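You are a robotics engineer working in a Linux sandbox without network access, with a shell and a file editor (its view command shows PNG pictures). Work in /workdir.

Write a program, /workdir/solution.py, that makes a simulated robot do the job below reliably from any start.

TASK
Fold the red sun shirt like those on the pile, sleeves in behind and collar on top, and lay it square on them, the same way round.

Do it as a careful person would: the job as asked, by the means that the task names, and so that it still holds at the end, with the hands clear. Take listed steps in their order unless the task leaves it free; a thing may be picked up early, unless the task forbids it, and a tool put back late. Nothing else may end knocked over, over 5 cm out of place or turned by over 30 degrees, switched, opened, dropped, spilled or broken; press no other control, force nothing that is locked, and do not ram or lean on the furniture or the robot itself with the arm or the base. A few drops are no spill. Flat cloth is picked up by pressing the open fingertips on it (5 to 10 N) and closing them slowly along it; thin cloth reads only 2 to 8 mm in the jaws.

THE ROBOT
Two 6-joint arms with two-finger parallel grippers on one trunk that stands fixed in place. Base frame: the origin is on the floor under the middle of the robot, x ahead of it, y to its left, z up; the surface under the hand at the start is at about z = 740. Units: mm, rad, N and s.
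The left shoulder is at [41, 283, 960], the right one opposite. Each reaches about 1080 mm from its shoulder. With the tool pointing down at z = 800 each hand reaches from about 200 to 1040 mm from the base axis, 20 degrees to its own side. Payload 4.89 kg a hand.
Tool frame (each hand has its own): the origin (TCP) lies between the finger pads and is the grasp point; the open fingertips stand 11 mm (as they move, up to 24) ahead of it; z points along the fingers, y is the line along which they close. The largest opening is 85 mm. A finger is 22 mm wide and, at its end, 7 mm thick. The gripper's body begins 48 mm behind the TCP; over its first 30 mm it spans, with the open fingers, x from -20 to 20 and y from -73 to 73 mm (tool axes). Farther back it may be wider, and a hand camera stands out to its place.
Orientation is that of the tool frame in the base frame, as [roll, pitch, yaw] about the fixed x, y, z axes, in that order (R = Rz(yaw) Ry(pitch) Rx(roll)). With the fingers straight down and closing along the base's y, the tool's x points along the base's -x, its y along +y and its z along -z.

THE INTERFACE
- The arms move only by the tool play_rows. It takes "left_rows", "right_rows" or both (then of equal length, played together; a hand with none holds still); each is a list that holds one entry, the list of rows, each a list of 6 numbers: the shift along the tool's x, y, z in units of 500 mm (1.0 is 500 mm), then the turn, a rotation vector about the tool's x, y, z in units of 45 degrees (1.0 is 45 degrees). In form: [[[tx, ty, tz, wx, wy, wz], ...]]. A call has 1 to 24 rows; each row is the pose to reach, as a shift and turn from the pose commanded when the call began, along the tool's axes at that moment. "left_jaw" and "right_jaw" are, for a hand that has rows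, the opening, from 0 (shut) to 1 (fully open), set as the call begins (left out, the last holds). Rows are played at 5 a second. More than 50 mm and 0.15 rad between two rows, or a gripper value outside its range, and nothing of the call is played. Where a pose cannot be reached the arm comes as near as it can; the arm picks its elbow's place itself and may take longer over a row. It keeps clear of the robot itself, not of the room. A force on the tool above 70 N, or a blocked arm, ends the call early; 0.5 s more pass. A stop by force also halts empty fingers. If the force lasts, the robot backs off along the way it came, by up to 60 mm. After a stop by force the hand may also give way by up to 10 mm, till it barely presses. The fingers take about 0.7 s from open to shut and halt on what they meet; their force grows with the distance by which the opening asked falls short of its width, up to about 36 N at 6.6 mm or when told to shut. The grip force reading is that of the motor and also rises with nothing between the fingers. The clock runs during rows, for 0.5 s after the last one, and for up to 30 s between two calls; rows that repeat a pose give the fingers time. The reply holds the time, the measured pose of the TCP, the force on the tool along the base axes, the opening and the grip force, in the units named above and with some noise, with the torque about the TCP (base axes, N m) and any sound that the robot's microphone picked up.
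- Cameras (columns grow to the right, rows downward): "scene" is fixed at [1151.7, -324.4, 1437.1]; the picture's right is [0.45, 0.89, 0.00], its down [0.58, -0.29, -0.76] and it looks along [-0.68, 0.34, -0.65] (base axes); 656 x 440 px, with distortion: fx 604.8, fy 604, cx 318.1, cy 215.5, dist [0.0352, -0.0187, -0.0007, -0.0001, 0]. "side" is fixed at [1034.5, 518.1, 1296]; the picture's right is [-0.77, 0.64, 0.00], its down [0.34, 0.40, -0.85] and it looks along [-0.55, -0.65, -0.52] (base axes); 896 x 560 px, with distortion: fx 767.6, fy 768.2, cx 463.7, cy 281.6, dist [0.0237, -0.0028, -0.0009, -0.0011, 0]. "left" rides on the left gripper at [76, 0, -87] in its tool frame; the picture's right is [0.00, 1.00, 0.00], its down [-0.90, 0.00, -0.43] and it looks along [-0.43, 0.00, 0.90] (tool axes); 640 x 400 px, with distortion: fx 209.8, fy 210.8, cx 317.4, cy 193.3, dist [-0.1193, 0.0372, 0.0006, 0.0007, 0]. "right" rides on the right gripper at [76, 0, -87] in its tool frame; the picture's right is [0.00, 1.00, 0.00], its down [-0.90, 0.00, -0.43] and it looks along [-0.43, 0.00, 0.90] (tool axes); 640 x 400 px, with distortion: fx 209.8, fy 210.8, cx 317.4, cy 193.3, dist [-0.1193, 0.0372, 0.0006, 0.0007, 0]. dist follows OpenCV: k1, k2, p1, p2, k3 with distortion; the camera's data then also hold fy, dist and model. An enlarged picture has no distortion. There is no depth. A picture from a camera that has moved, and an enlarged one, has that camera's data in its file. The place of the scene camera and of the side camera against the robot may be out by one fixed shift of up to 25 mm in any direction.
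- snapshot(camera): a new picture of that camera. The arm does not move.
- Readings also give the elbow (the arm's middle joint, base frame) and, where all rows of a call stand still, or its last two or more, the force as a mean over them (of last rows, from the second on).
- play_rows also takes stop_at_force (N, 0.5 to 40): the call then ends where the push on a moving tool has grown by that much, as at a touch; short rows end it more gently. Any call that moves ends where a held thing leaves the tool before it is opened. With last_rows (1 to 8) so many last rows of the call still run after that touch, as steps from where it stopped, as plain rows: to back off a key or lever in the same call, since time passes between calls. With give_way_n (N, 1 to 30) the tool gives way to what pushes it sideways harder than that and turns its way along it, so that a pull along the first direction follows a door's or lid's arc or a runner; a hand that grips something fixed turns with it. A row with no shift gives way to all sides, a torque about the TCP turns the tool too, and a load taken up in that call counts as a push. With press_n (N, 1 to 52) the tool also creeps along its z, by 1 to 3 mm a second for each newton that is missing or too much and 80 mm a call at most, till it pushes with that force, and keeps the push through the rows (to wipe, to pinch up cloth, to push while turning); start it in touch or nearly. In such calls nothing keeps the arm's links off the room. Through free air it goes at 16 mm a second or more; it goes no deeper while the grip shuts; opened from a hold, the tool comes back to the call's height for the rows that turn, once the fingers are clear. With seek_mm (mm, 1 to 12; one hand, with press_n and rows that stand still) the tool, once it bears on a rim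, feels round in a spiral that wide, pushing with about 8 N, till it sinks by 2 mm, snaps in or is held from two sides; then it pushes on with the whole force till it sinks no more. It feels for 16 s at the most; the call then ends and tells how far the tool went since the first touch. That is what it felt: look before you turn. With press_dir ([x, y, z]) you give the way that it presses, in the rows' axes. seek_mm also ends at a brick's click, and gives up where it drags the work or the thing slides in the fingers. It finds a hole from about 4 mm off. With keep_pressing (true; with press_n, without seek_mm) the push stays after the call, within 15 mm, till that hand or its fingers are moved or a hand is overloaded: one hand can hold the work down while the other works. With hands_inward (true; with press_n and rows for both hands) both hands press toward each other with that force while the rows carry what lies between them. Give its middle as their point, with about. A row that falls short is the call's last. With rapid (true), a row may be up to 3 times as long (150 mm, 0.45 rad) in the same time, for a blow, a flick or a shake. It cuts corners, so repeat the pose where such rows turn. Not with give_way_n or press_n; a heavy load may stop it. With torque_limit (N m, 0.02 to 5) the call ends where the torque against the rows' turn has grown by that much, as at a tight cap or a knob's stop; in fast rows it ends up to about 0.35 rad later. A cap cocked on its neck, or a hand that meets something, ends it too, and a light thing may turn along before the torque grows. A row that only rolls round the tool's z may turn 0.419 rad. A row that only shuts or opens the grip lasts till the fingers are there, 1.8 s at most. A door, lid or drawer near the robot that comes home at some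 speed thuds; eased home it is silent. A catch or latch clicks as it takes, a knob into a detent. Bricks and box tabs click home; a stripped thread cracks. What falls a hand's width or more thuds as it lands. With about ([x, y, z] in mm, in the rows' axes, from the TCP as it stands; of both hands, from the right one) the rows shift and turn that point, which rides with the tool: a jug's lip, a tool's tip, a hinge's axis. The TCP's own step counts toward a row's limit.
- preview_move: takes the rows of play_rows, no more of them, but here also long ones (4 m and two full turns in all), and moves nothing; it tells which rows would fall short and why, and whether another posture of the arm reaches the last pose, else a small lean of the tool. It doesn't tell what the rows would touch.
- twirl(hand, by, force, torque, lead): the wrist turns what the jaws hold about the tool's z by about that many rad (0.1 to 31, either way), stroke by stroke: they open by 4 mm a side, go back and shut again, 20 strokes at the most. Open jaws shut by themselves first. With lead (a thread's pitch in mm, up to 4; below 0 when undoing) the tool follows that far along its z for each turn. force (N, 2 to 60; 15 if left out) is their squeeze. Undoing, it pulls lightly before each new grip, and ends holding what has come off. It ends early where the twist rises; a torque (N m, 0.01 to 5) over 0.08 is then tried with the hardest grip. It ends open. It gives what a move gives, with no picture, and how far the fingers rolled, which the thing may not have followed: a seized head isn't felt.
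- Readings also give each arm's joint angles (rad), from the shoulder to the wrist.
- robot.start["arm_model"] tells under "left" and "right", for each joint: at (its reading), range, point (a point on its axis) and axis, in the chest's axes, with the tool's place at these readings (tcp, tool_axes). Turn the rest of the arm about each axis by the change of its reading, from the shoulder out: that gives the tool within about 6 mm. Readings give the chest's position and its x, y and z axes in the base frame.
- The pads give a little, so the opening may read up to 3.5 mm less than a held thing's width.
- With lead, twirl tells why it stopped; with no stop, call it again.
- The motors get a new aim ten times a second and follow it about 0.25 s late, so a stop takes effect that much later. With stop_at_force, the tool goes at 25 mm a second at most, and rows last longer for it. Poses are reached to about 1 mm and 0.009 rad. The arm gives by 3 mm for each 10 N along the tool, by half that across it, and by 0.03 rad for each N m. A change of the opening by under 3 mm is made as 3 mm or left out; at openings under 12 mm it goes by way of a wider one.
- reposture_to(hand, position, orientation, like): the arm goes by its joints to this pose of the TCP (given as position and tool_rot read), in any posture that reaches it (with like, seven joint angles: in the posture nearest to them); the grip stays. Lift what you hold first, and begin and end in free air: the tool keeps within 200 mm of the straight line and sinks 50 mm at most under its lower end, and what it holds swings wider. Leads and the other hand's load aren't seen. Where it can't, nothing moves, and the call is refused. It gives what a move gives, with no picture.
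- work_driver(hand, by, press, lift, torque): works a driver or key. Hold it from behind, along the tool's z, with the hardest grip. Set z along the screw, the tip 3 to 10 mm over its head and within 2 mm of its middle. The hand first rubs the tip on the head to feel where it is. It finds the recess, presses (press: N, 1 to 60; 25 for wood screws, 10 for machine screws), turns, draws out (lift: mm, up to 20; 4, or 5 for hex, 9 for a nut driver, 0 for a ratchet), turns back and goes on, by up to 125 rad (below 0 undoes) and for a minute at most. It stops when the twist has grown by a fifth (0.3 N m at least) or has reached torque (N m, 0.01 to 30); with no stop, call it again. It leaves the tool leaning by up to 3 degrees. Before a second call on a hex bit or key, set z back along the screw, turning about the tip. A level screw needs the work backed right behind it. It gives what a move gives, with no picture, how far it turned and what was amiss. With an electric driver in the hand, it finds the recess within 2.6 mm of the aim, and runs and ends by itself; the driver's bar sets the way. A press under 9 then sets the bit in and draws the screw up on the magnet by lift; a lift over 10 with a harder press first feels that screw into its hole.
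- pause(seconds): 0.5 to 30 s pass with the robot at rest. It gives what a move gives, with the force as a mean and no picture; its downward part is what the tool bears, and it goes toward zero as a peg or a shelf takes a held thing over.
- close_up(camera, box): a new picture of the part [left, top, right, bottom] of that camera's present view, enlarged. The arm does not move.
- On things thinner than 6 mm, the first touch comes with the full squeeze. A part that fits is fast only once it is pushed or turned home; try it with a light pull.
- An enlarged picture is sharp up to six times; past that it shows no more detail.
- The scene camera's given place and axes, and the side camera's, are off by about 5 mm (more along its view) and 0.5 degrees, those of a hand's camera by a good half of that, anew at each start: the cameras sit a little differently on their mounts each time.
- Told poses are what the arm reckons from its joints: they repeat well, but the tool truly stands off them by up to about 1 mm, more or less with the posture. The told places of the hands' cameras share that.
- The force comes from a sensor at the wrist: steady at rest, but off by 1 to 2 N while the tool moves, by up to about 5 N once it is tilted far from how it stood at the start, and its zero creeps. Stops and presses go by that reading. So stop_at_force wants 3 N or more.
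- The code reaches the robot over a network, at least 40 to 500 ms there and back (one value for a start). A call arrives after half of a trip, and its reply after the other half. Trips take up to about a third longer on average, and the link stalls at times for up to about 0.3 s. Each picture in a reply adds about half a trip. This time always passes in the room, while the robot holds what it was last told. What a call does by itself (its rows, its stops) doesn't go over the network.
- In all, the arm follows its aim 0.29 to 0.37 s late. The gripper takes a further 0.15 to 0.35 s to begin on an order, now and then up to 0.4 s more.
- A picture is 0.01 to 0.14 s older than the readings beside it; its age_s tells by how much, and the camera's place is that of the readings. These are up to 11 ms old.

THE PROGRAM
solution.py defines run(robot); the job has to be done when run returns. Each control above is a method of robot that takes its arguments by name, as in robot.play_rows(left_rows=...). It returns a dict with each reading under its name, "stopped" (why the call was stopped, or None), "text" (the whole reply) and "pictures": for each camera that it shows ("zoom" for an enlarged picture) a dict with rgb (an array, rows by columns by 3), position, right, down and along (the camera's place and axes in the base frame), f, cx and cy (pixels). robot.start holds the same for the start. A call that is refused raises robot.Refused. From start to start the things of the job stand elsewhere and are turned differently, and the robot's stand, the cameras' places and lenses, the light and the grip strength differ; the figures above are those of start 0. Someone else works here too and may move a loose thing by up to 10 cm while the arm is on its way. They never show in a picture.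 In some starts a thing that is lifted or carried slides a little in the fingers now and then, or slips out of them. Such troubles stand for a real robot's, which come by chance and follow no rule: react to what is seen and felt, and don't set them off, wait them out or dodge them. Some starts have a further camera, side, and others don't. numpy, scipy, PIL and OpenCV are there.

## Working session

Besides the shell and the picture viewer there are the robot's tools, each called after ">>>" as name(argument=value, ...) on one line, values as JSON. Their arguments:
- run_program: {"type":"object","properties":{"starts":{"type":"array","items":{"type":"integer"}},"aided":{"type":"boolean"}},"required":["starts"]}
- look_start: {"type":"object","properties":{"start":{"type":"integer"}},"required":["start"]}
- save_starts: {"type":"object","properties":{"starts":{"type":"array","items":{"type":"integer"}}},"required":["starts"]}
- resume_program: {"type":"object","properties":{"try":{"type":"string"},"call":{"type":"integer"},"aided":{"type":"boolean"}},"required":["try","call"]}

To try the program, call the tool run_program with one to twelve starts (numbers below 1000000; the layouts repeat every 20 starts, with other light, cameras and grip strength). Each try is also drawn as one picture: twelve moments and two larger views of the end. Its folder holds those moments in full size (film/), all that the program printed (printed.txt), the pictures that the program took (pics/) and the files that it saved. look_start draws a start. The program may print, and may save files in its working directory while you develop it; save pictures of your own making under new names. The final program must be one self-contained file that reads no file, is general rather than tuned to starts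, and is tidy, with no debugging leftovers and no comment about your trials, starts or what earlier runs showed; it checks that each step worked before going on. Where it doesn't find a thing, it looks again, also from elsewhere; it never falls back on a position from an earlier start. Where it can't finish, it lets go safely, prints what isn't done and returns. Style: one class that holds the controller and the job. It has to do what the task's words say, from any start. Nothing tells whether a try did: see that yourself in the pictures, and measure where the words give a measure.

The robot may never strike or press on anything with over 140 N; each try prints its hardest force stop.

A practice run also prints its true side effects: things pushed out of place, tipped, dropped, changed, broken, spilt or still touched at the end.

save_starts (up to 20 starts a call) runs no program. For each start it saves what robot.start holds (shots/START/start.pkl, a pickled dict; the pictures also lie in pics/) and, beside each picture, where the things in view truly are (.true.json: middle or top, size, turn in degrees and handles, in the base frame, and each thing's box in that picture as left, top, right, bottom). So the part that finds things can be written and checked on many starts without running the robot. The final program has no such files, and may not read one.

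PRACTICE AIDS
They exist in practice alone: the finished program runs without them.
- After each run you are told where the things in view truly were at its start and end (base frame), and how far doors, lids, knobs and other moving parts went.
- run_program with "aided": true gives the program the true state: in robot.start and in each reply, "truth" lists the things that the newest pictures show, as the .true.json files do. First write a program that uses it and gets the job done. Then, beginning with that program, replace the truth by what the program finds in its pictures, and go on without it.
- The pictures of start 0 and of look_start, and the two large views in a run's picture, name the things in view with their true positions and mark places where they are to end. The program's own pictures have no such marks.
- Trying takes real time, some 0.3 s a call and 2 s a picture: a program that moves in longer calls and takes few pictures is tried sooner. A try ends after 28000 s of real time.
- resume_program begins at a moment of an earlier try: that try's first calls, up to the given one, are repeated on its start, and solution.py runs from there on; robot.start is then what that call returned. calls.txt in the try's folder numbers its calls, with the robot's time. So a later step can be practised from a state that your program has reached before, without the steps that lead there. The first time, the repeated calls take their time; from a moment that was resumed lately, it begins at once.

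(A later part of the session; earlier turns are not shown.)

```bash
cd /workdir && cat src/b_vision.py
```

```text
# ----- pictures, redrawn as plans of the table -----

CELL = 1.5
GRID = np.stack(np.meshgrid(np.arange(560, 1300, CELL), np.arange(-660, 660, CELL), indexing='ij'), -1)
TURNS = 12      # how many directions of a seam are told apart
RAYS = 12       # how many rays the printed sun has


def project(picture, points):
    """The pixels at which a picture shows points of the base frame."""
    offset = np.asarray(points, float) - picture['position']
    depth = np.maximum(offset @ picture['along'], 1e-3)
    x, y = offset @ picture['right'] / depth, offset @ picture['down'] / depth
    k1, k2, p1, p2, k3 = picture.get('dist', np.zeros(5))
    r2 = x * x + y * y
    gain = 1 + r2 * (k1 + r2 * (k2 + r2 * k3))
    u = x * gain + 2 * p1 * x * y + p2 * (r2 + 2 * x * x)
    v = y * gain + 2 * p2 * x * y + p1 * (r2 + 2 * y * y)
    return np.stack([picture['f'] * u + picture['cx'], picture.get('fy', picture['f']) * v + picture['cy']], -1)


def plan_view(picture, height):
    """The picture redrawn on the grid, for things that lie so high over the table."""
    points = np.concatenate([GRID, np.full(GRID.shape[:2] + (1,), TABLE_Z + height)], -1)
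    pixels = project(picture, points).astype(np.float32)
    return cv2.remap(picture['rgb'], pixels[..., 0], pixels[..., 1], cv2.INTER_LINEAR).astype(np.float32)


def seen_at(picture, xy, height, plan_height):
    """Where points so high over the table appear in the picture's plan view for another height."""
    eye = np.asarray(picture['position'], float) - at((0, 0), 0)
    return eye[:2] + (xy - eye[:2]) * (eye[2] - plan_height) / (eye[2] - height)


def cells(points):
    return np.clip(np.rint((points - GRID[0, 0]) / CELL).astype(int), 0, np.array(GRID.shape[:2]) - 1)


def lookup(image, points):
    """The image's values at points of the table."""
    index = cells(points)
    return image[..., index[..., 0], index[..., 1]]


def morph(mask, how, radius):
    disc = cv2.getStructuringElement(cv2.MORPH_ELLIPSE, (2 * int(radius / CELL) + 1,) * 2)
    return cv2.morphologyEx(mask.astype(np.uint8), how, disc) > 0


def hull_mask(points):
    mask = np.zeros(GRID.shape[:2], np.uint8)
    return cv2.fillConvexPoly(mask, cv2.convexHull(cells(points)[:, ::-1].astype(np.int32)), 1) > 0


def blobs(mask, least):
    """The parts of a mask that cover at least so many square mm, largest first."""
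    labels, _ = ndimage.label(mask)
    sizes = np.bincount(labels.ravel())[1:] * CELL ** 2
    return [labels == k + 1 for k in np.argsort(-sizes) if sizes[k] >= least]


def colours(view):
    """Masks of the red cloth and of its yellow print."""
    r, g, b = view[..., 0], view[..., 1], view[..., 2]
    red = (r - g > 0.14 * r + 4) & (r - b > 0.16 * r + 4) & (g - b < 0.7 * (r - g))
    yellow = (g - b > 0.1 * g + 6) & (g - b >= 0.7 * (r - g)) & (r > 0.9 * g) & morph(red, cv2.MORPH_CLOSE, 40)
    return red, yellow


def cloth_mask(view):
    red, yellow = colours(view)
    return morph(ndimage.binary_fill_holes(morph(red | yellow, cv2.MORPH_CLOSE, 4)), cv2.MORPH_OPEN, 2)


def table_edges(view):
    """The x of the table's near edge and the y of its left edge, by the step in colour there; or None."""
    x, y = GRID[:, 0, 0], GRID[0, :, 1]
    bare = np.where((morph(view.sum(2) > 0, cv2.MORPH_ERODE, 6) & ~cloth_mask(view))[..., None], view, np.nan)
    edges = []
    for places, band in ((x[x < 760], bare[x < 760][:, np.abs(y - 250) < 150]),
                         (y[y > 400], bare[np.abs(x - 850) < 150][:, y > 400].swapaxes(0, 1))):
        steps = np.median(np.nan_to_num(distance(band[8:], band[:-8])), 1)
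        if steps.max() < 40:
            return None
        edges.append(np.median(places[4:-4][steps > 0.8 * steps.max()]))
    return edges


def find_suns(view):
    """The middles of the printed suns that show whole, or nearly so."""
    discs = blobs(morph(colours(view)[1], cv2.MORPH_OPEN, 6), 900)
    return [GRID[disc].mean(0) for disc in discs if disc.sum() * CELL ** 2 < 4500]


def lettering(view, face):
    """The points of the pale lettering within a mask of cloth."""
    blue = view[..., 2]
    return GRID[face & (blue > 1.5 * np.median(blue[face]) + 10)] if face.any() else GRID[face]


def nearest_ray(view, sun, angle):
    """The direction of that ray of a printed sun which points most nearly the given way."""
    ring = np.abs(distance(GRID, sun) - 35) < 9
    x, y = (GRID[ring] - sun).T
    green = view[ring][:, 1]
    phase = np.angle((green - green.mean()) @ np.exp(1j * RAYS * np.arctan2(y, x)), deg=True) / RAYS
    return angle + wrap(phase - angle, 360 / RAYS)


def find_print(view, near, within):
    """The frame of a shirt's print: the sun's middle, and its ray that points away from the lettering; or None."""
    suns = [sun for sun in find_suns(view) if distance(sun, near) < within]
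    if not suns:
        return None
    sun = min(suns, key=lambda middle: distance(middle, near))
    letters = lettering(view, morph(cloth_mask(view), cv2.MORPH_ERODE, 3) & (np.abs(distance(GRID, sun) - 72) < 28))
    if len(letters) * CELL ** 2 < 250:
        return None
    across = np.linalg.svd(letters - letters.mean(0), full_matrices=False)[2][1]
    return Frame(sun, nearest_ray(view, sun, bearing(across * np.sign(across @ (sun - letters.mean(0))))))


def depth_map(mask):
    """How far each cell lies inside the mask's outline; below zero outside."""
    inside, outside = (cv2.distanceTransform(part.astype(np.uint8), cv2.DIST_L2, 5) for part in (mask, ~mask))
    return CELL * np.where(mask, inside - 0.5, 0.5 - outside)


def seam_maps(view, depth):
    """For each of TURNS directions, how plainly (0 to 1) a thin dark line runs that way at each cell."""
    inner = (depth > 3).astype(np.float32)
    light = np.log(view[..., 0] + view[..., 1] + 10)
    filled = cv2.GaussianBlur(light * inner, (0, 0), 2) / (cv2.GaussianBlur(inner, (0, 0), 2) + 1e-4)
    light = np.where(inner > 0, light, filled)
    offsets = np.stack(np.mgrid[-10:11, -10:11], -1) * CELL
    maps = []
    for angle in np.arange(TURNS) * 180 / TURNS:
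        along, across = offsets @ towards(angle) / 6.0, offsets @ towards(angle + 90) / 1.6
        bell = np.exp(-(along ** 2 + across ** 2) / 2)
        kernel = bell * (across ** 2 - (bell * across ** 2).sum() / bell.sum()) / bell.sum()
        maps.append(np.clip((cv2.filter2D(light, -1, kernel) - 0.012) / 0.012, 0, 1) * (depth > 6))
    return np.array(maps, np.float32)


def make_sight(view, mask):
    depth = depth_map(mask)
    sun = (colours(view)[1] & (depth > 3)).sum() * CELL ** 2 > 200
    letters = len(lettering(view, depth > 10)) * CELL ** 2 > 200
    return Sight(view, mask, GRID[mask], depth, seam_maps(view, depth), sun, letters)


# ----- the shirt's pattern, and finding its parts -----

def line(*corners):
    """Points about 8 mm apart along a chain of corners."""
    pieces = [np.linspace(a, b, max(2, int(distance(a, b) / 8)), endpoint=False) for a, b in zip(corners, corners[1:])]
    return np.concatenate(pieces + [[corners[-1]]])


COLLAR_U, SUN_U, HEM_U = 13.0, -143.0, -425.0
MIRROR = np.array([1, -1])
COLLAR = line((8, -58), (11, -50), (2, -28), (0, 0), (2, 28), (11, 50), (8, 58))
SHOULDER = line((3, 64), (-26, 124))
SIDE = line((-195, 160), (-380, 160))
FLAT = ((COLLAR, 7), (SHOULDER, 8), (SHOULDER * MIRROR, 8), (SIDE, 16), (SIDE * MIRROR, 16))


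class Pile(namedtuple('Pile', 'sun height seen_height half_width length')):
    """The pile: the frame of its top shirt's print, its height as felt and as seen, and its size."""

    @property
    def fold(self):
        return Frame(place(self.sun, (COLLAR_U - SUN_U - self.length, 0)), self.sun.angle)

    @property
    def corners(self):
        return place(self.fold, [(along, side * self.half_width) for along in (0, self.length) for side in (1, -1)])

    def shifted(self, shift):
        return self._replace(sun=Frame(self.sun.origin + shift, self.sun.angle))


def corner(points, angle, depth=26.0):
    """A spot just inside the cloth where it reaches farthest in a direction."""
    tip = points[np.argmax(points @ towards(angle))]
    return points[distance(points, tip) < depth].mean(0)


def outline(mask):
    """The mask's outline as evenly spaced points, 3 mm apart."""
    contours = cv2.findContours(mask.astype(np.uint8), cv2.RETR_EXTERNAL, cv2.CHAIN_APPROX_NONE)[0]
    index = max(contours, key=len)[:, 0]
    ring = ndimage.gaussian_filter1d(GRID[index[:, 1], index[:, 0]], 1.5, axis=0, mode='wrap')
    run = np.cumsum(distance(ring, np.roll(ring, 1, 0)))
    return np.stack([np.interp(np.arange(run[0], run[-1], 3.0), run, ring[:, k]) for k in (0, 1)], -1)


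def set_down(points, origins, firsts, seconds):
    """Points of a pattern, set down at each origin with that origin's two axes."""
    return origins[:, None] + points[:, :1] * firsts[:, None] + points[:, 1:] * seconds[:, None]


def on_edge(sight, points, slack):
    """The share of each line of points that lies on the cloth's outline."""
    return np.exp(-(lookup(sight.depth, points) / slack) ** 2).mean(-1)


def on_seam(sight, points, slack):
    """The share of each line of points that has a seam running along it."""
    ahead = unit(np.gradient(points, axis=-2))
    turn = np.rint(np.arctan2(ahead[..., 1], ahead[..., 0]) / np.pi * TURNS).astype(int) % TURNS
    index = cells(points + np.arange(-slack, slack + 0.1, CELL)[:, None, None, None] * ahead[..., ::-1] * MIRROR)
    return sight.seams[turn, index[..., 0], index[..., 1]].max(0).mean(-1)


def find_sleeves(sight):
    """The likeliest sleeves that lie out over the table, best first.

    A sleeve is a square corner of the outline with a stitched cuff on one side and the armhole behind it.
    Each is given by the upper end of its cuff, and with the place where the other would lie on a flat shirt."""
    ring = outline(sight.mask)
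    tips = np.concatenate([ring, ring])
    cuffs, tops = (np.concatenate([unit(np.roll(ring, way * steps, 0) - ring) for way in (1, -1)])
                   for steps in (22, -38))

    def edge(slack, *corners):
        return on_edge(sight, set_down(line(*corners), tips, cuffs, tops), slack)

    def seam(slack, *corners):
        return on_seam(sight, set_down(line(*corners), tips, cuffs, tops), slack)

    opening = np.degrees(np.arccos(np.clip((cuffs * tops).sum(1), -1, 1)))
    armhole = np.maximum(seam(12, (8, 131), (43, 121), (70, 99), (88, 72)),
                         0.8 * seam(12, (6, 126), (40, 98), (68, 68), (84, 42)))
    score = (np.exp(-((opening - 86) / 28) ** 4) * (lookup(sight.depth, tips + 40 * (cuffs + tops)) > 0)
             * edge(6, (0, 0), (90, 0)) * edge(9, (0, 0), (0, 133)) * seam(4.5, (10, 12), (75, 12))
             * (0.4 + 0.6 * edge(14, (96, 8), (100, 36))) * (0.2 + 0.8 * armhole)
             * (1 - 0.7 * seam(15, (12, 45), (55, 38))) * (1 - 0.7 * seam(6, (115, 12), (150, 12))))
    found = []
    for _ in range(2):
        best = np.argmax(score)
        tip, cuff, top = tips[best], cuffs[best], tops[best]
        found.append(Sleeve(score[best], tip + 15 * cuff + 14 * top, tip + 290 * cuff + 385 * top))
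        score = np.where(distance(tips, tips[best]) < 130, 0, score)
    return found


def find_hem(sight, facing):
    """How well a whole, straight hem faces about that way, and the way that it faces."""
    best = 0.0, facing
    for angle in facing + np.arange(-40, 41, 10):
        left, right = (sight.points[np.argmax(sight.points @ towards(angle + off))] for off in (45, -45))
        width = distance(left, right)
        if 255 < width < 345:
            frame = Frame(right, bearing(left - right))
            body = place(frame, line((25, 30), (25, 130), (width - 25, 130), (width - 25, 30)))
            score = (on_edge(sight, place(frame, line((0, 0), (width, 0))), 22)
                     * on_seam(sight, place(frame, line((25, 10), (width - 25, 10)))[None], 15)[0]
                     * (lookup(sight.depth, body) > 0).mean() ** 3)
            best = max(best, (score, frame.angle - 90))
    return best


def fit_outlines(sight, frame, outlines, reach, swing):
    """The frame nearby in which the outlines (points, slack) lie best on the cloth's, and how well each does."""
    for shrink in (1.0, 0.2):
        steps = np.linspace(-shrink, shrink, 15)
        shifts = np.stack(np.meshgrid(steps * reach, steps * reach, steps * swing), -1).reshape(-1, 3)
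        origins, angles = frame.origin + shifts[:, :2], frame.angle + shifts[:, 2]
        fits = np.array([on_edge(sight, set_down(points, origins, towards(angles), towards(angles + 90)), slack)
                         for points, slack in outlines])
        best = np.argmax(fits.sum(0))
        frame = Frame(origins[best], angles[best])
    return frame, fits[:, best]


def profile(points, frame, side, levels):
    """How far the points reach out to a side (1 or -1) of a frame, at each of some levels of u."""
    u, v = local(frame, points).T
    return np.array([(side * v)[np.abs(u - level) < 2].max(initial=0) for level in levels])


def fit_flat(sight):
    """The frame of a shirt that lies flat with its collar to the robot's left, and how well (0 to 1) it lies."""
    top = sight.points[sight.points[:, 1] > sight.points[:, 1].max() - 50]
    frame, fits = fit_outlines(sight, Frame(np.array([top[:, 0].mean(), top[:, 1].max() - 20]), 90), FLAT, 45, 21)
    u, v = local(frame, sight.points).T
    hem = u[np.abs(v) < 100].min(initial=0)
    creases = lookup(sight.seams, place(frame, np.stack(np.mgrid[-220:-45:3, -75:76:3], -1))).max(0).mean()
    sleeves = min(profile(sight.points, frame, side, range(-160, -50, 10)).max() for side in (1, -1))
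    return frame, min(fits[0] - 0.08, fits.min(), 1.4 - abs(hem - HEM_U) / 60, 1 - 5 * creases, (sleeves - 150) / 30)
```

```bash
cd /workdir && sed -n 1,420p src/c_job.py
```

```text
# ----- the job -----

HOME = {'left': (at((800, 200), 430), attitude(0, (8, 0))), 'right': (at((760, -330), 250), attitude(0))}
ASIDE = {'left': (at((660, 500), 360), attitude(0)), 'right': HOME['right']}
LOOKOUTS = (HOME['left'], (at((760, 40), 430), attitude(0, (8, 0))), (at((760, 400), 430), attitude(0)))
ROUNDS = 60             # how often the shirt may be looked at and laid anew
REACH = 1035.0          # how far from its base an arm can pinch
HANGING = 455.0         # the height at which the shirt hangs clear of the table
FIRM_PINCH = 1.2        # the opening that a good pinch of cloth reads at least
OPEN_TIPS = 12.0        # how much shorter the fingers are when wide open
ROUNDED_EDGE = 5.0      # how much of a folded shirt's edge is hidden from above
FOLD_SHIFT = 21.0       # how far a pinch of the packet's fold moves that fold toward the hem
FOLD_GRIP = (18, 65)    # where each hand holds the packet: how far from its fold, and from its middle
FOLD_PINCH = 4.0        # the opening that a pinch of all the packet's layers reads at least
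OFFSET = (18, 14)       # how far the shirt's sun may lie from the pile's, along it and across it
OVERHANG = (12, 16, 12)     # how far the shirt may stick out past the pile's side, fold and collar
SCOOP = 14.0            # how far the fingers lean toward the packet, so that one of them gets under its fold
# The fingers' way in laying the packet on the pile: ahead of the pile's fold, over its top, and their lean.
DRAPE = ((142, 255, 60), (203, 238, 65), (193, 195, 65), (117, 114, 60), (57, 44, 55), (33, 20, 55))


class Job:
    """The controller of the two arms, and the job that they do."""

    def __init__(self, robot):
        self.robot = robot
        self.reply = robot.start
        chest = np.array(robot.start['chest position'], float)
        self.arms = {hand: arm_geometry(robot.start['arm_model'][hand], chest) for hand in HANDS}
        self.pose = {hand: self.measured(hand) for hand in HANDS}
        self.chance = np.random.default_rng(0)
        self.near_edge = self.left_edge = self.pile = self.sight = None
        self.laid = None        # how the shirt was last laid down
        self.held = []          # where the fingers then let go of it
        self.angles = [-50, 30, -20, 60, 0, -90, 90]    # the ways in which to try for a corner, in turn
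        self.rounds = 0
        self.home = None        # the pile as it stood before the hands first came to it
        self.covered = False    # whether the shirt may lie on the pile

    # ----- planning and making moves -----

    def ask(self, control, **arguments):
        try:
            self.reply = {**self.reply, 'stopped': None, **getattr(self.robot, control)(**arguments)}
        except self.robot.Refused as refusal:
            raise Trouble('the robot refused a call (%s)' % refusal)
        return self.reply

    def measured(self, hand):
        """A hand's pose as read: the point between its fingertips, and its axes."""
        axes = Rotation.from_euler('xyz', self.reply[hand + '_tool_rot']).as_matrix()
        return np.array(self.reply[hand + '_position'], float) + FINGERTIP * axes[:, 2], axes

    def spot(self, hand):
        return self.pose[hand][0][:2]

    def height(self, hand):
        return self.pose[hand][0][2] - TABLE_Z

    def yaw(self, hand):
        return yaw_and_lean(self.pose[hand][1])[0]

    def heading(self, hand, point):
        return bearing(point[:2] - self.arms[hand]['base'][:2])

    def settle(self, options):
        """Picks one of each hand's poses, given as (tips, tool axes, costs), so that both arms reach and keep apart."""
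        strain, balls, alone = {}, {}, {}
        for hand, (tip, axes, costs) in options.items():
            strain[hand], balls[hand] = posture(self.arms[hand], tip, axes)
            alone[hand] = np.argmin(strain[hand] + costs)
        found = []
        for order in (HANDS, HANDS[::-1]):
            pick = dict(alone)
            for hand, other in (order, order[::-1]) * 2:
                crowd = crowding(balls[hand], balls[other][pick[other]])
                pick[hand] = np.argmin(strain[hand] + options[hand][2] + crowd)
                if crowd[pick[hand]] == 0 and pick == alone:
                    break
            worst = crowd[pick[hand]] + sum(strain[h][pick[h]] for h in HANDS)
            found.append((worst + sum(options[h][2][pick[h]] for h in HANDS), worst, pick))
            if pick == alone:
                break
        _, worst, pick = min(found, key=lambda choice: choice[0])
        return {h: (options[h][0][pick[h]], options[h][1][pick[h]]) for h in HANDS}, worst

    @staticmethod
    def fixed(pose):
        return pose[0][None], pose[1][None], np.zeros(1)

    def leaning(self, hand, tip, yaw, wanted):
        """The ways a hand may lean at a point of a path, the cheaper the nearer to the lean wanted."""
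        heading = self.heading(hand, tip)
        leans = np.concatenate([[wanted], LEANS @ towards([heading, heading + 90])])
        return np.tile(tip, (len(leans), 1)), attitude(yaw, leans), 0.3 * distance(leans, wanted) ** 2

    def route(self, stops, start=None):
        """Poses along straight lines through the stops, and the worst strain on the way.

        A stop gives for a hand (tip, yaw), which leaves its lean free, or (tip, tool axes)."""
        poses, worst = [dict(start or self.pose)], 0.0
        for stop in stops:
            begin = poses[-1]
            yaws = {hand: yaw_and_lean(begin[hand][1])[0] for hand in stop}
            swings = {hand: wrap((yaw_and_lean(turn)[0] if np.ndim(turn) else turn) - yaws[hand])
                      for hand, (_, turn) in stop.items()}
            pieces = int(np.ceil(max(max(distance(stop[h][0], begin[h][0]) / 90, abs(swings[h]) / 19, 1)
                                     for h in stop)))
            for k in range(1, pieces + 1):
                options = {hand: self.fixed(poses[-1][hand]) for hand in HANDS}
                for hand, (tip, turn) in stop.items():
                    here = begin[hand][0] + (tip - begin[hand][0]) * k / pieces
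                    lean = yaw_and_lean(poses[-1][hand][1])[1]
                    if np.ndim(turn) and k == pieces:
                        options[hand] = self.fixed((tip, turn))
                        continue
                    lean = lean + (yaw_and_lean(turn)[1] - lean) / (pieces - k + 1) if np.ndim(turn) else lean / 2
                    options[hand] = self.leaning(hand, here, yaws[hand] + swings[hand] * k / pieces, lean)
                pose, strain = self.settle(options)
                poses.append(pose)
                worst = max(worst, strain)
        return poses, worst

    def play(self, rows, jaws=None, **how):
        """Plays rows of poses for the hands that they name; tells whether the hands got there."""
        for hand in rows[0]:
            tip, axes = self.pose[hand]
            tcp = tip - FINGERTIP * axes[:, 2]
            how[hand + '_rows'] = [[[*(axes.T @ (to - FINGERTIP * turn[:, 2] - tcp) / 500).tolist(),
                                     *(Rotation.from_matrix(axes.T @ turn).as_rotvec() / (np.pi / 4)).tolist()]
                                    for to, turn in (row[hand] for row in rows)]]
            if jaws and hand in jaws:
                how[hand + '_jaw'] = jaws[hand] / FULL_OPENING
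        arrived = not self.ask('play_rows', **how)['stopped']
        for hand, (tip, axes) in rows[-1].items():
            real_tip, real_axes = self.measured(hand)
            turned = Rotation.from_matrix(axes.T @ real_axes).magnitude() > 0.02
            self.pose[hand] = real_tip if distance(real_tip, tip) > 1.5 else tip, real_axes if turned else axes
            arrived = arrived and distance(real_tip, tip) < 15
        return arrived

    def rows_through(self, poses, hands, step):
        """Rows that take the hands from where they are through the poses, in steps that the robot allows."""
        rows, last = [], self.pose
        for pose in poses:
            shifts = {h: pose[h][0] - last[h][0] for h in hands}
            turns = {h: Rotation.from_matrix(last[h][1].T @ pose[h][1]).as_rotvec() for h in hands}
            count = max(int(np.ceil(max(np.linalg.norm(shifts[h]) / step, np.linalg.norm(turns[h]) / 0.14, 1) - 1e-6))
                        for h in hands)
            rows += [{h: (last[h][0] + shifts[h] * share,
                          last[h][1] @ Rotation.from_rotvec(turns[h] * share).as_matrix()) for h in hands}
                     for share in np.arange(1, count + 1) / count]
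            last = pose
        return rows

    def follow(self, poses, hands, step, jaws):
        while poses:
            rows = self.rows_through(poses, hands, step)
            if not self.play(rows[:24], jaws):
                raise Trouble('a move ended early (%s)' % (self.reply['stopped'] or 'it fell short'))
            poses, jaws = rows[24:], None

    def travel(self, *ways, step=45.0, jaws=None, anyhow=False):
        """Goes the first of the ways, each a list of stops, that is within reach; if anyhow, else the easiest."""
        routes = []
        for stops in ways:
            routes.append(self.route(stops))
            if routes[-1][1] < FORBIDDEN:
                break
        poses, strain = min(routes, key=lambda route: route[1])
        if strain >= FORBIDDEN and not anyhow:
            raise Trouble('a path is out of reach')
        self.follow(poses[1:], [hand for hand in HANDS if any(hand in stop for stop in ways[0])], step, jaws)

    def move_empty(self, goal, jaws=None):
        """Takes empty hands through free air, together or one after the other."""
        ways = [goal], *([{hand: goal[hand]}, goal] for hand in goal)
        try:
            self.travel(*ways, jaws=jaws, anyhow=True)
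        except Trouble:
            if 'left the tool' not in (self.reply['stopped'] or ''):
                raise
            self.travel(*ways, jaws=jaws, anyhow=True)

    def stay(self, hands, jaws, **how):
        self.play([{hand: self.pose[hand] for hand in hands}] * 2, jaws, **how)

    # ----- holding cloth -----

    def holds(self, hand):
        return 0.5 < self.reply[hand + '_width'] < 18

    def usable(self, hand):
        """The points of the shirt at which a hand may pinch it."""
        points = self.sight.points
        gap = -lookup(depth_map(hull_mask(self.pile.corners)), points)
        return points[(distance(points, self.arms[hand]['base'][:2]) < REACH) & (gap > 40)
                      & (points[:, 0] > self.near_edge + 6) & (points[:, 1] < self.left_edge - 6)]

    def nearest_usable(self, hand, spot, within=45.0):
        points = self.usable(hand)
        if not len(points) or distance(points, spot).min() > within:
            return None
        nearest = points[np.argmin(distance(points, spot))]
        return points[distance(points, nearest) < 12].mean(0)

    def grips(self, spots, closing, leeway, turn=0.0, shifts=None, lean=(0, 0)):
        """Poses for pinching at {hand: spot}, closing in about that direction, with a lean added along it.

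        They suit hands that are then to turn by so much, or to shift by {hand: shift} without turning."""
        options = {hand: self.fixed(ASIDE[hand]) for hand in HANDS}
        for hand, spot in spots.items():
            heading = self.heading(hand, spot)
            ways = [(heading + wrap(closing + square + off - heading), off, tilt)
                    for off in np.linspace(-leeway, leeway, 2 * int(leeway // 10) + 1)
                    for square in (90, -90) for tilt in range(-20, 50, 5)]
            axes = np.array([attitude(yaw, tilt * towards(yaw) + lean) for yaw, _, tilt in ways])
            costs = np.array([0.5 * tilt ** 2 + 0.3 * off ** 2 + 0.1 * (yaw + turn - heading) ** 2
                              for yaw, off, tilt in ways])
            # Leaning fingers touch with their rear corners, which are set on the spot.
            tips = np.array([at(spot + np.clip(tilt / 2, -8, 8) * towards(yaw), 4) for yaw, _, tilt in ways])
            for shift in [(0, 0)] + ([shifts[hand]] if shifts else []):
                costs = costs + posture(self.arms[hand], tips + [*shift, 66], axes)[0]
            options[hand] = tips, axes, costs
        return self.settle(options)

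    def pinch(self, grips, hands, opening=26.0, top=12.0, floor=0.0, firm=FIRM_PINCH):
        """Pinches up cloth that lies between the heights floor and top; a thin pinch is tried again farther in."""
        self.move_empty({h: (at(grips[h][0], top + 70), grips[h][1]) if h in hands else grips[h] for h in HANDS},
                        jaws={hand: opening for hand in hands})
        self.travel([{h: (at(grips[h][0], top + 14), grips[h][1]) for h in hands}], anyhow=True)
        for hand in hands:
            spot, axes = grips[hand][0][:2], grips[hand][1]
            around = self.sight.points[distance(self.sight.points, spot) < 50] if self.sight else []
            inward = unit(around.mean(0) - spot) if len(around) else np.zeros(2)
            for attempt in range(3):
                if attempt:
                    spot = spot + 8 * inward
                    self.stay([hand], {hand: opening})
                    self.travel([{hand: (at(spot, top + 14), axes)}], anyhow=True)
                heights = np.linspace(top + 14, floor - 4, 4 + int((top - floor) // 50))[1:]
                self.play([{hand: (at(spot, height), axes)} for height in heights], stop_at_force=4)
                self.stay([hand], {hand: 0}, press_n=6, press_dir=(-axes[2]).tolist())
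                if self.reply[hand + '_width'] > firm:
                    break
            if not self.holds(hand):
                raise Trouble('the fingers caught no cloth')

    def check_hold(self, hands):
        if not all(self.holds(hand) for hand in hands):
            raise Trouble('the cloth slipped from the fingers')

    def carry(self, hands, *ways, step=45.0):
        self.travel(*ways, step=step)
        self.check_hold(hands)

    def release(self, hands, opening=36.0):
        self.held = [self.spot(hand) for hand in hands]
        self.stay(hands, {hand: opening for hand in hands})
        height = max(self.height(hand) for hand in hands) + 70
        self.travel([{hand: (at(self.spot(hand), height), self.yaw(hand)) for hand in hands}], anyhow=True)

    def slide(self, paths, yaw, top, force):
        """Presses open fingertips on cloth that lies so high, and draws it along each hand's (from, to)."""
        axes, top = attitude(yaw), top - OPEN_TIPS
        self.move_empty({hand: (at(path[0], top + 45), axes) for hand, path in paths.items()},
                        jaws={hand: FULL_OPENING for hand in paths})
        for hand, path in paths.items():
            self.play([{hand: (at(path[0], top + height), axes)} for height in (25, 12, 0, -12)], stop_at_force=4)
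        self.stay(paths, None, press_n=force)
        self.play([{hand: (at(start + share * (end - start), self.height(hand)), axes)
                    for hand, (start, end) in paths.items()} for share in np.linspace(0, 1, 10)[1:]], press_n=force)
        self.move_empty({hand: (at(self.spot(hand), top + 70), axes) for hand in paths})

    def let_go(self):
        """Lays down whatever the hands hold, and lifts them clear."""
        self.pose = {hand: self.measured(hand) for hand in HANDS}
        aloft = [hand for hand in HANDS if self.holds(hand) and self.height(hand) > 130]
        if len(aloft) == 2:
            shift = np.array([850, self.pile_left() + 300]) - (self.spot('left') + self.spot('right')) / 2
            self.travel([{h: (at(self.spot(h) + shift, height), self.yaw(h)) for h in HANDS}
                         for height in (self.height('left'), 30)], anyhow=True)
            self.release(HANDS)
        elif aloft:
            self.move_empty({hand: ASIDE[hand] for hand in HANDS if hand not in aloft})
            self.lay_strip(aloft[0])
        elif low := [hand for hand in HANDS if self.height(hand) <= 130]:
            self.release(low)

    # ----- looking -----

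    def snapshot(self, camera):
        return self.ask('snapshot', camera=camera)['pictures'][camera]

    def pile_left(self):
        return self.pile.corners[:, 1].max()

    def view_stack(self, near):
        """Looks down on the sun near a point: the print's frame, its height and the cloth around it; or None."""
        over, pictures, suns = Frame(near, self.pile.sun.angle if self.pile else 0), [], []
        for side in (-55, 55):
            self.move_empty({'right': (at(place(over, (45, side)), 270), over.angle)}, jaws={'right': FULL_OPENING})
            pictures.append(self.snapshot('right'))
            seen = [sun for sun in find_suns(plan_view(pictures[-1], 50)) if distance(sun, near) < 110]
            if not seen:
                return None
            suns.append(min(seen, key=lambda sun: distance(sun, near)))
        height = min(np.arange(-10, 150, 0.5),
                     key=lambda h: distance(*(seen_at(p, sun, 50, h) for p, sun in zip(pictures, suns))))
        views = [plan_view(picture, height) for picture in pictures]
        frame = find_print((views[0] + views[1]) / 2, near, 130)
        parts = blobs(cloth_mask(views[0]) & cloth_mask(views[1]), 10000)
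        parts = [part for part in parts if frame and lookup(part, frame.origin)]
        return Stack(frame, height, parts[0]) if parts else None

    def view_cloth(self, over, near, height):
        """Looks from the right hand, held over a frame, at the cloth that lies so high near a point."""
        self.move_empty({'left': ASIDE['left'], 'right': (at(over.origin, 270), over.angle)},
                        jaws={'right': FULL_OPENING})
        view = plan_view(self.snapshot('right'), height)
        parts = [part for part in blobs(cloth_mask(view), 10000) if distance(GRID[part].mean(0), near) < 130]
        if not parts:
            raise Trouble('the folded shirt was lost from sight')
        return view, parts[0]

    def overhang(self):
        """How far cloth sticks out past the side, the fold and the collar of each half of the pile's top shirt."""
        pile, halves = self.pile, []
        for side in (1, -1):
            over = Frame(place(pile.fold, (95, side * (pile.half_width + 8))), pile.fold.angle)
            uv = local(pile.fold, GRID[self.view_cloth(over, pile.corners.mean(0), pile.seen_height + 12)[1]])
            u, v = (uv[side * uv[:, 1] > 0] * [1, side]).T
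            halves.append((v.max(initial=0) - pile.half_width, -u.min(initial=0), u.max(initial=0) - pile.length))
        print('overhang', np.round(halves).tolist())  # dev
        return np.array(halves)

    def feel_height(self, spot, guess):
        """The height of the cloth at a spot, by a light touch of the shut right hand."""
        self.move_empty({'right': (at(spot, guess + 32), 0)}, jaws={'right': 12})
        axes = self.pose['right'][1]
        heights = np.linspace(guess + 32, 0, 9)[1:]
        self.play([{'right': (at(spot, height), axes)} for height in heights], stop_at_force=3)
        height = self.height('right')
        self.move_empty({'right': (at(spot, height + 60), 0)})
        self.stay(['right'], {'right': FULL_OPENING})
        return height

    def measure_pile(self, near):
        """The pile whose sun lies near a point, or None if no neatly folded shirt is there."""
        top = self.view_stack(near)
        if top is None:
            return None
        u, v = local(top.sun, GRID[top.mask]).T
        fold = u[np.abs(v) < 40].min()
        half_width = np.ptp(v[(np.abs(u) < 30) & (np.abs(v) < 125)]) / 2 + ROUNDED_EDGE
        pile = Pile(top.sun, top.height, top.height, half_width, COLLAR_U - SUN_U - fold)
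        if (top.height < 5 or not 70 < half_width < 120 or not -125 < fold < -45
                or top.mask[hull_mask(pile.corners)].mean() < 0.7):
            return None
        return pile._replace(height=self.feel_height(top.sun.origin, top.height))

    def find_pile_again(self, near):
        """Finds the pile near a point; tells whether its own top shows there."""
        top = self.view_stack(near)
        if top is None or abs(top.height - self.pile.seen_height) > 6:
            return False
        self.pile = self.pile._replace(sun=top.sun)
        return True

    def survey(self):
        """Finds the table's edges and the pile."""
        for lookout in LOOKOUTS:
            self.move_empty({'left': lookout, 'right': HOME['right']})
            picture = self.snapshot('left')
            self.near_edge, self.left_edge = table_edges(plan_view(picture, 0)) or (self.near_edge, self.left_edge)
            if self.pile is None:
                for sun in find_suns(plan_view(self.snapshot('right'), 40)) + find_suns(plan_view(picture, 40)):
                    if distance(sun, self.arms['right']['base'][:2]) < 950:
                        self.pile = self.pile or self.measure_pile(sun)
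            if self.pile and self.near_edge:
                return
        raise Trouble('the pile or the table was not found')

    def track_pile(self, picture):
        """Finds the pile again if the picture shows that it was moved."""
        gaps = {distance(sun, self.pile.sun.origin): sun for sun in find_suns(plan_view(picture, self.pile.height))}
        if 30 < min(gaps, default=0) < 140:
            self.find_pile_again(gaps[min(gaps)])
            self.move_empty({'right': HOME['right']})

    def look(self, height=6.0):
        """Looks down on the shirt, whose outline lies about so high over the table."""
        for lookout in LOOKOUTS:
            self.move_empty({'left': lookout, 'right': HOME['right']}, jaws={hand: FULL_OPENING for hand in HANDS})
            picture = self.snapshot('left')
            self.track_pile(picture)
            outlines = [seen_at(picture, self.pile.corners, level, height) for level in (0, self.pile.height)]
            free = ~morph(hull_mask(np.concatenate(outlines)), cv2.MORPH_DILATE, 24)
            view = plan_view(picture, height)
            parts = blobs(cloth_mask(view) & free, 9000)
            if not parts:
                continue
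            pixels = project(picture, [at(point, height) for point in outline(parts[0])])
            size = picture['rgb'].shape[1::-1]
            box = [*np.clip(pixels.min(0) - 16, 0, size), *np.clip(pixels.max(0) + 16, 0, size)]
            zoom = plan_view(self.ask('close_up', camera='left', box=[int(b) for b in box])['pictures']['zoom'], height)
            sharp = morph(zoom.sum(2) > 0, cv2.MORPH_ERODE, 3)
            view[sharp] = zoom[sharp]
            self.sight = make_sight(view, (blobs(cloth_mask(view) & free, 9000) or parts)[0])
            return
        self.covered = True
        raise Trouble('the shirt is not in sight')

    # ----- spreading the shirt out -----

    def lay_strip(self, hand):
        """Lifts the shirt that one hand holds and draws it out over the table."""
        y = max(-50, self.pile_left() + 90)
        if hand == 'left':
            path = [((830, (self.spot(hand)[1] + 100) / 2), 400), ((830, y + 20), 560), ((830, y), 520),
```

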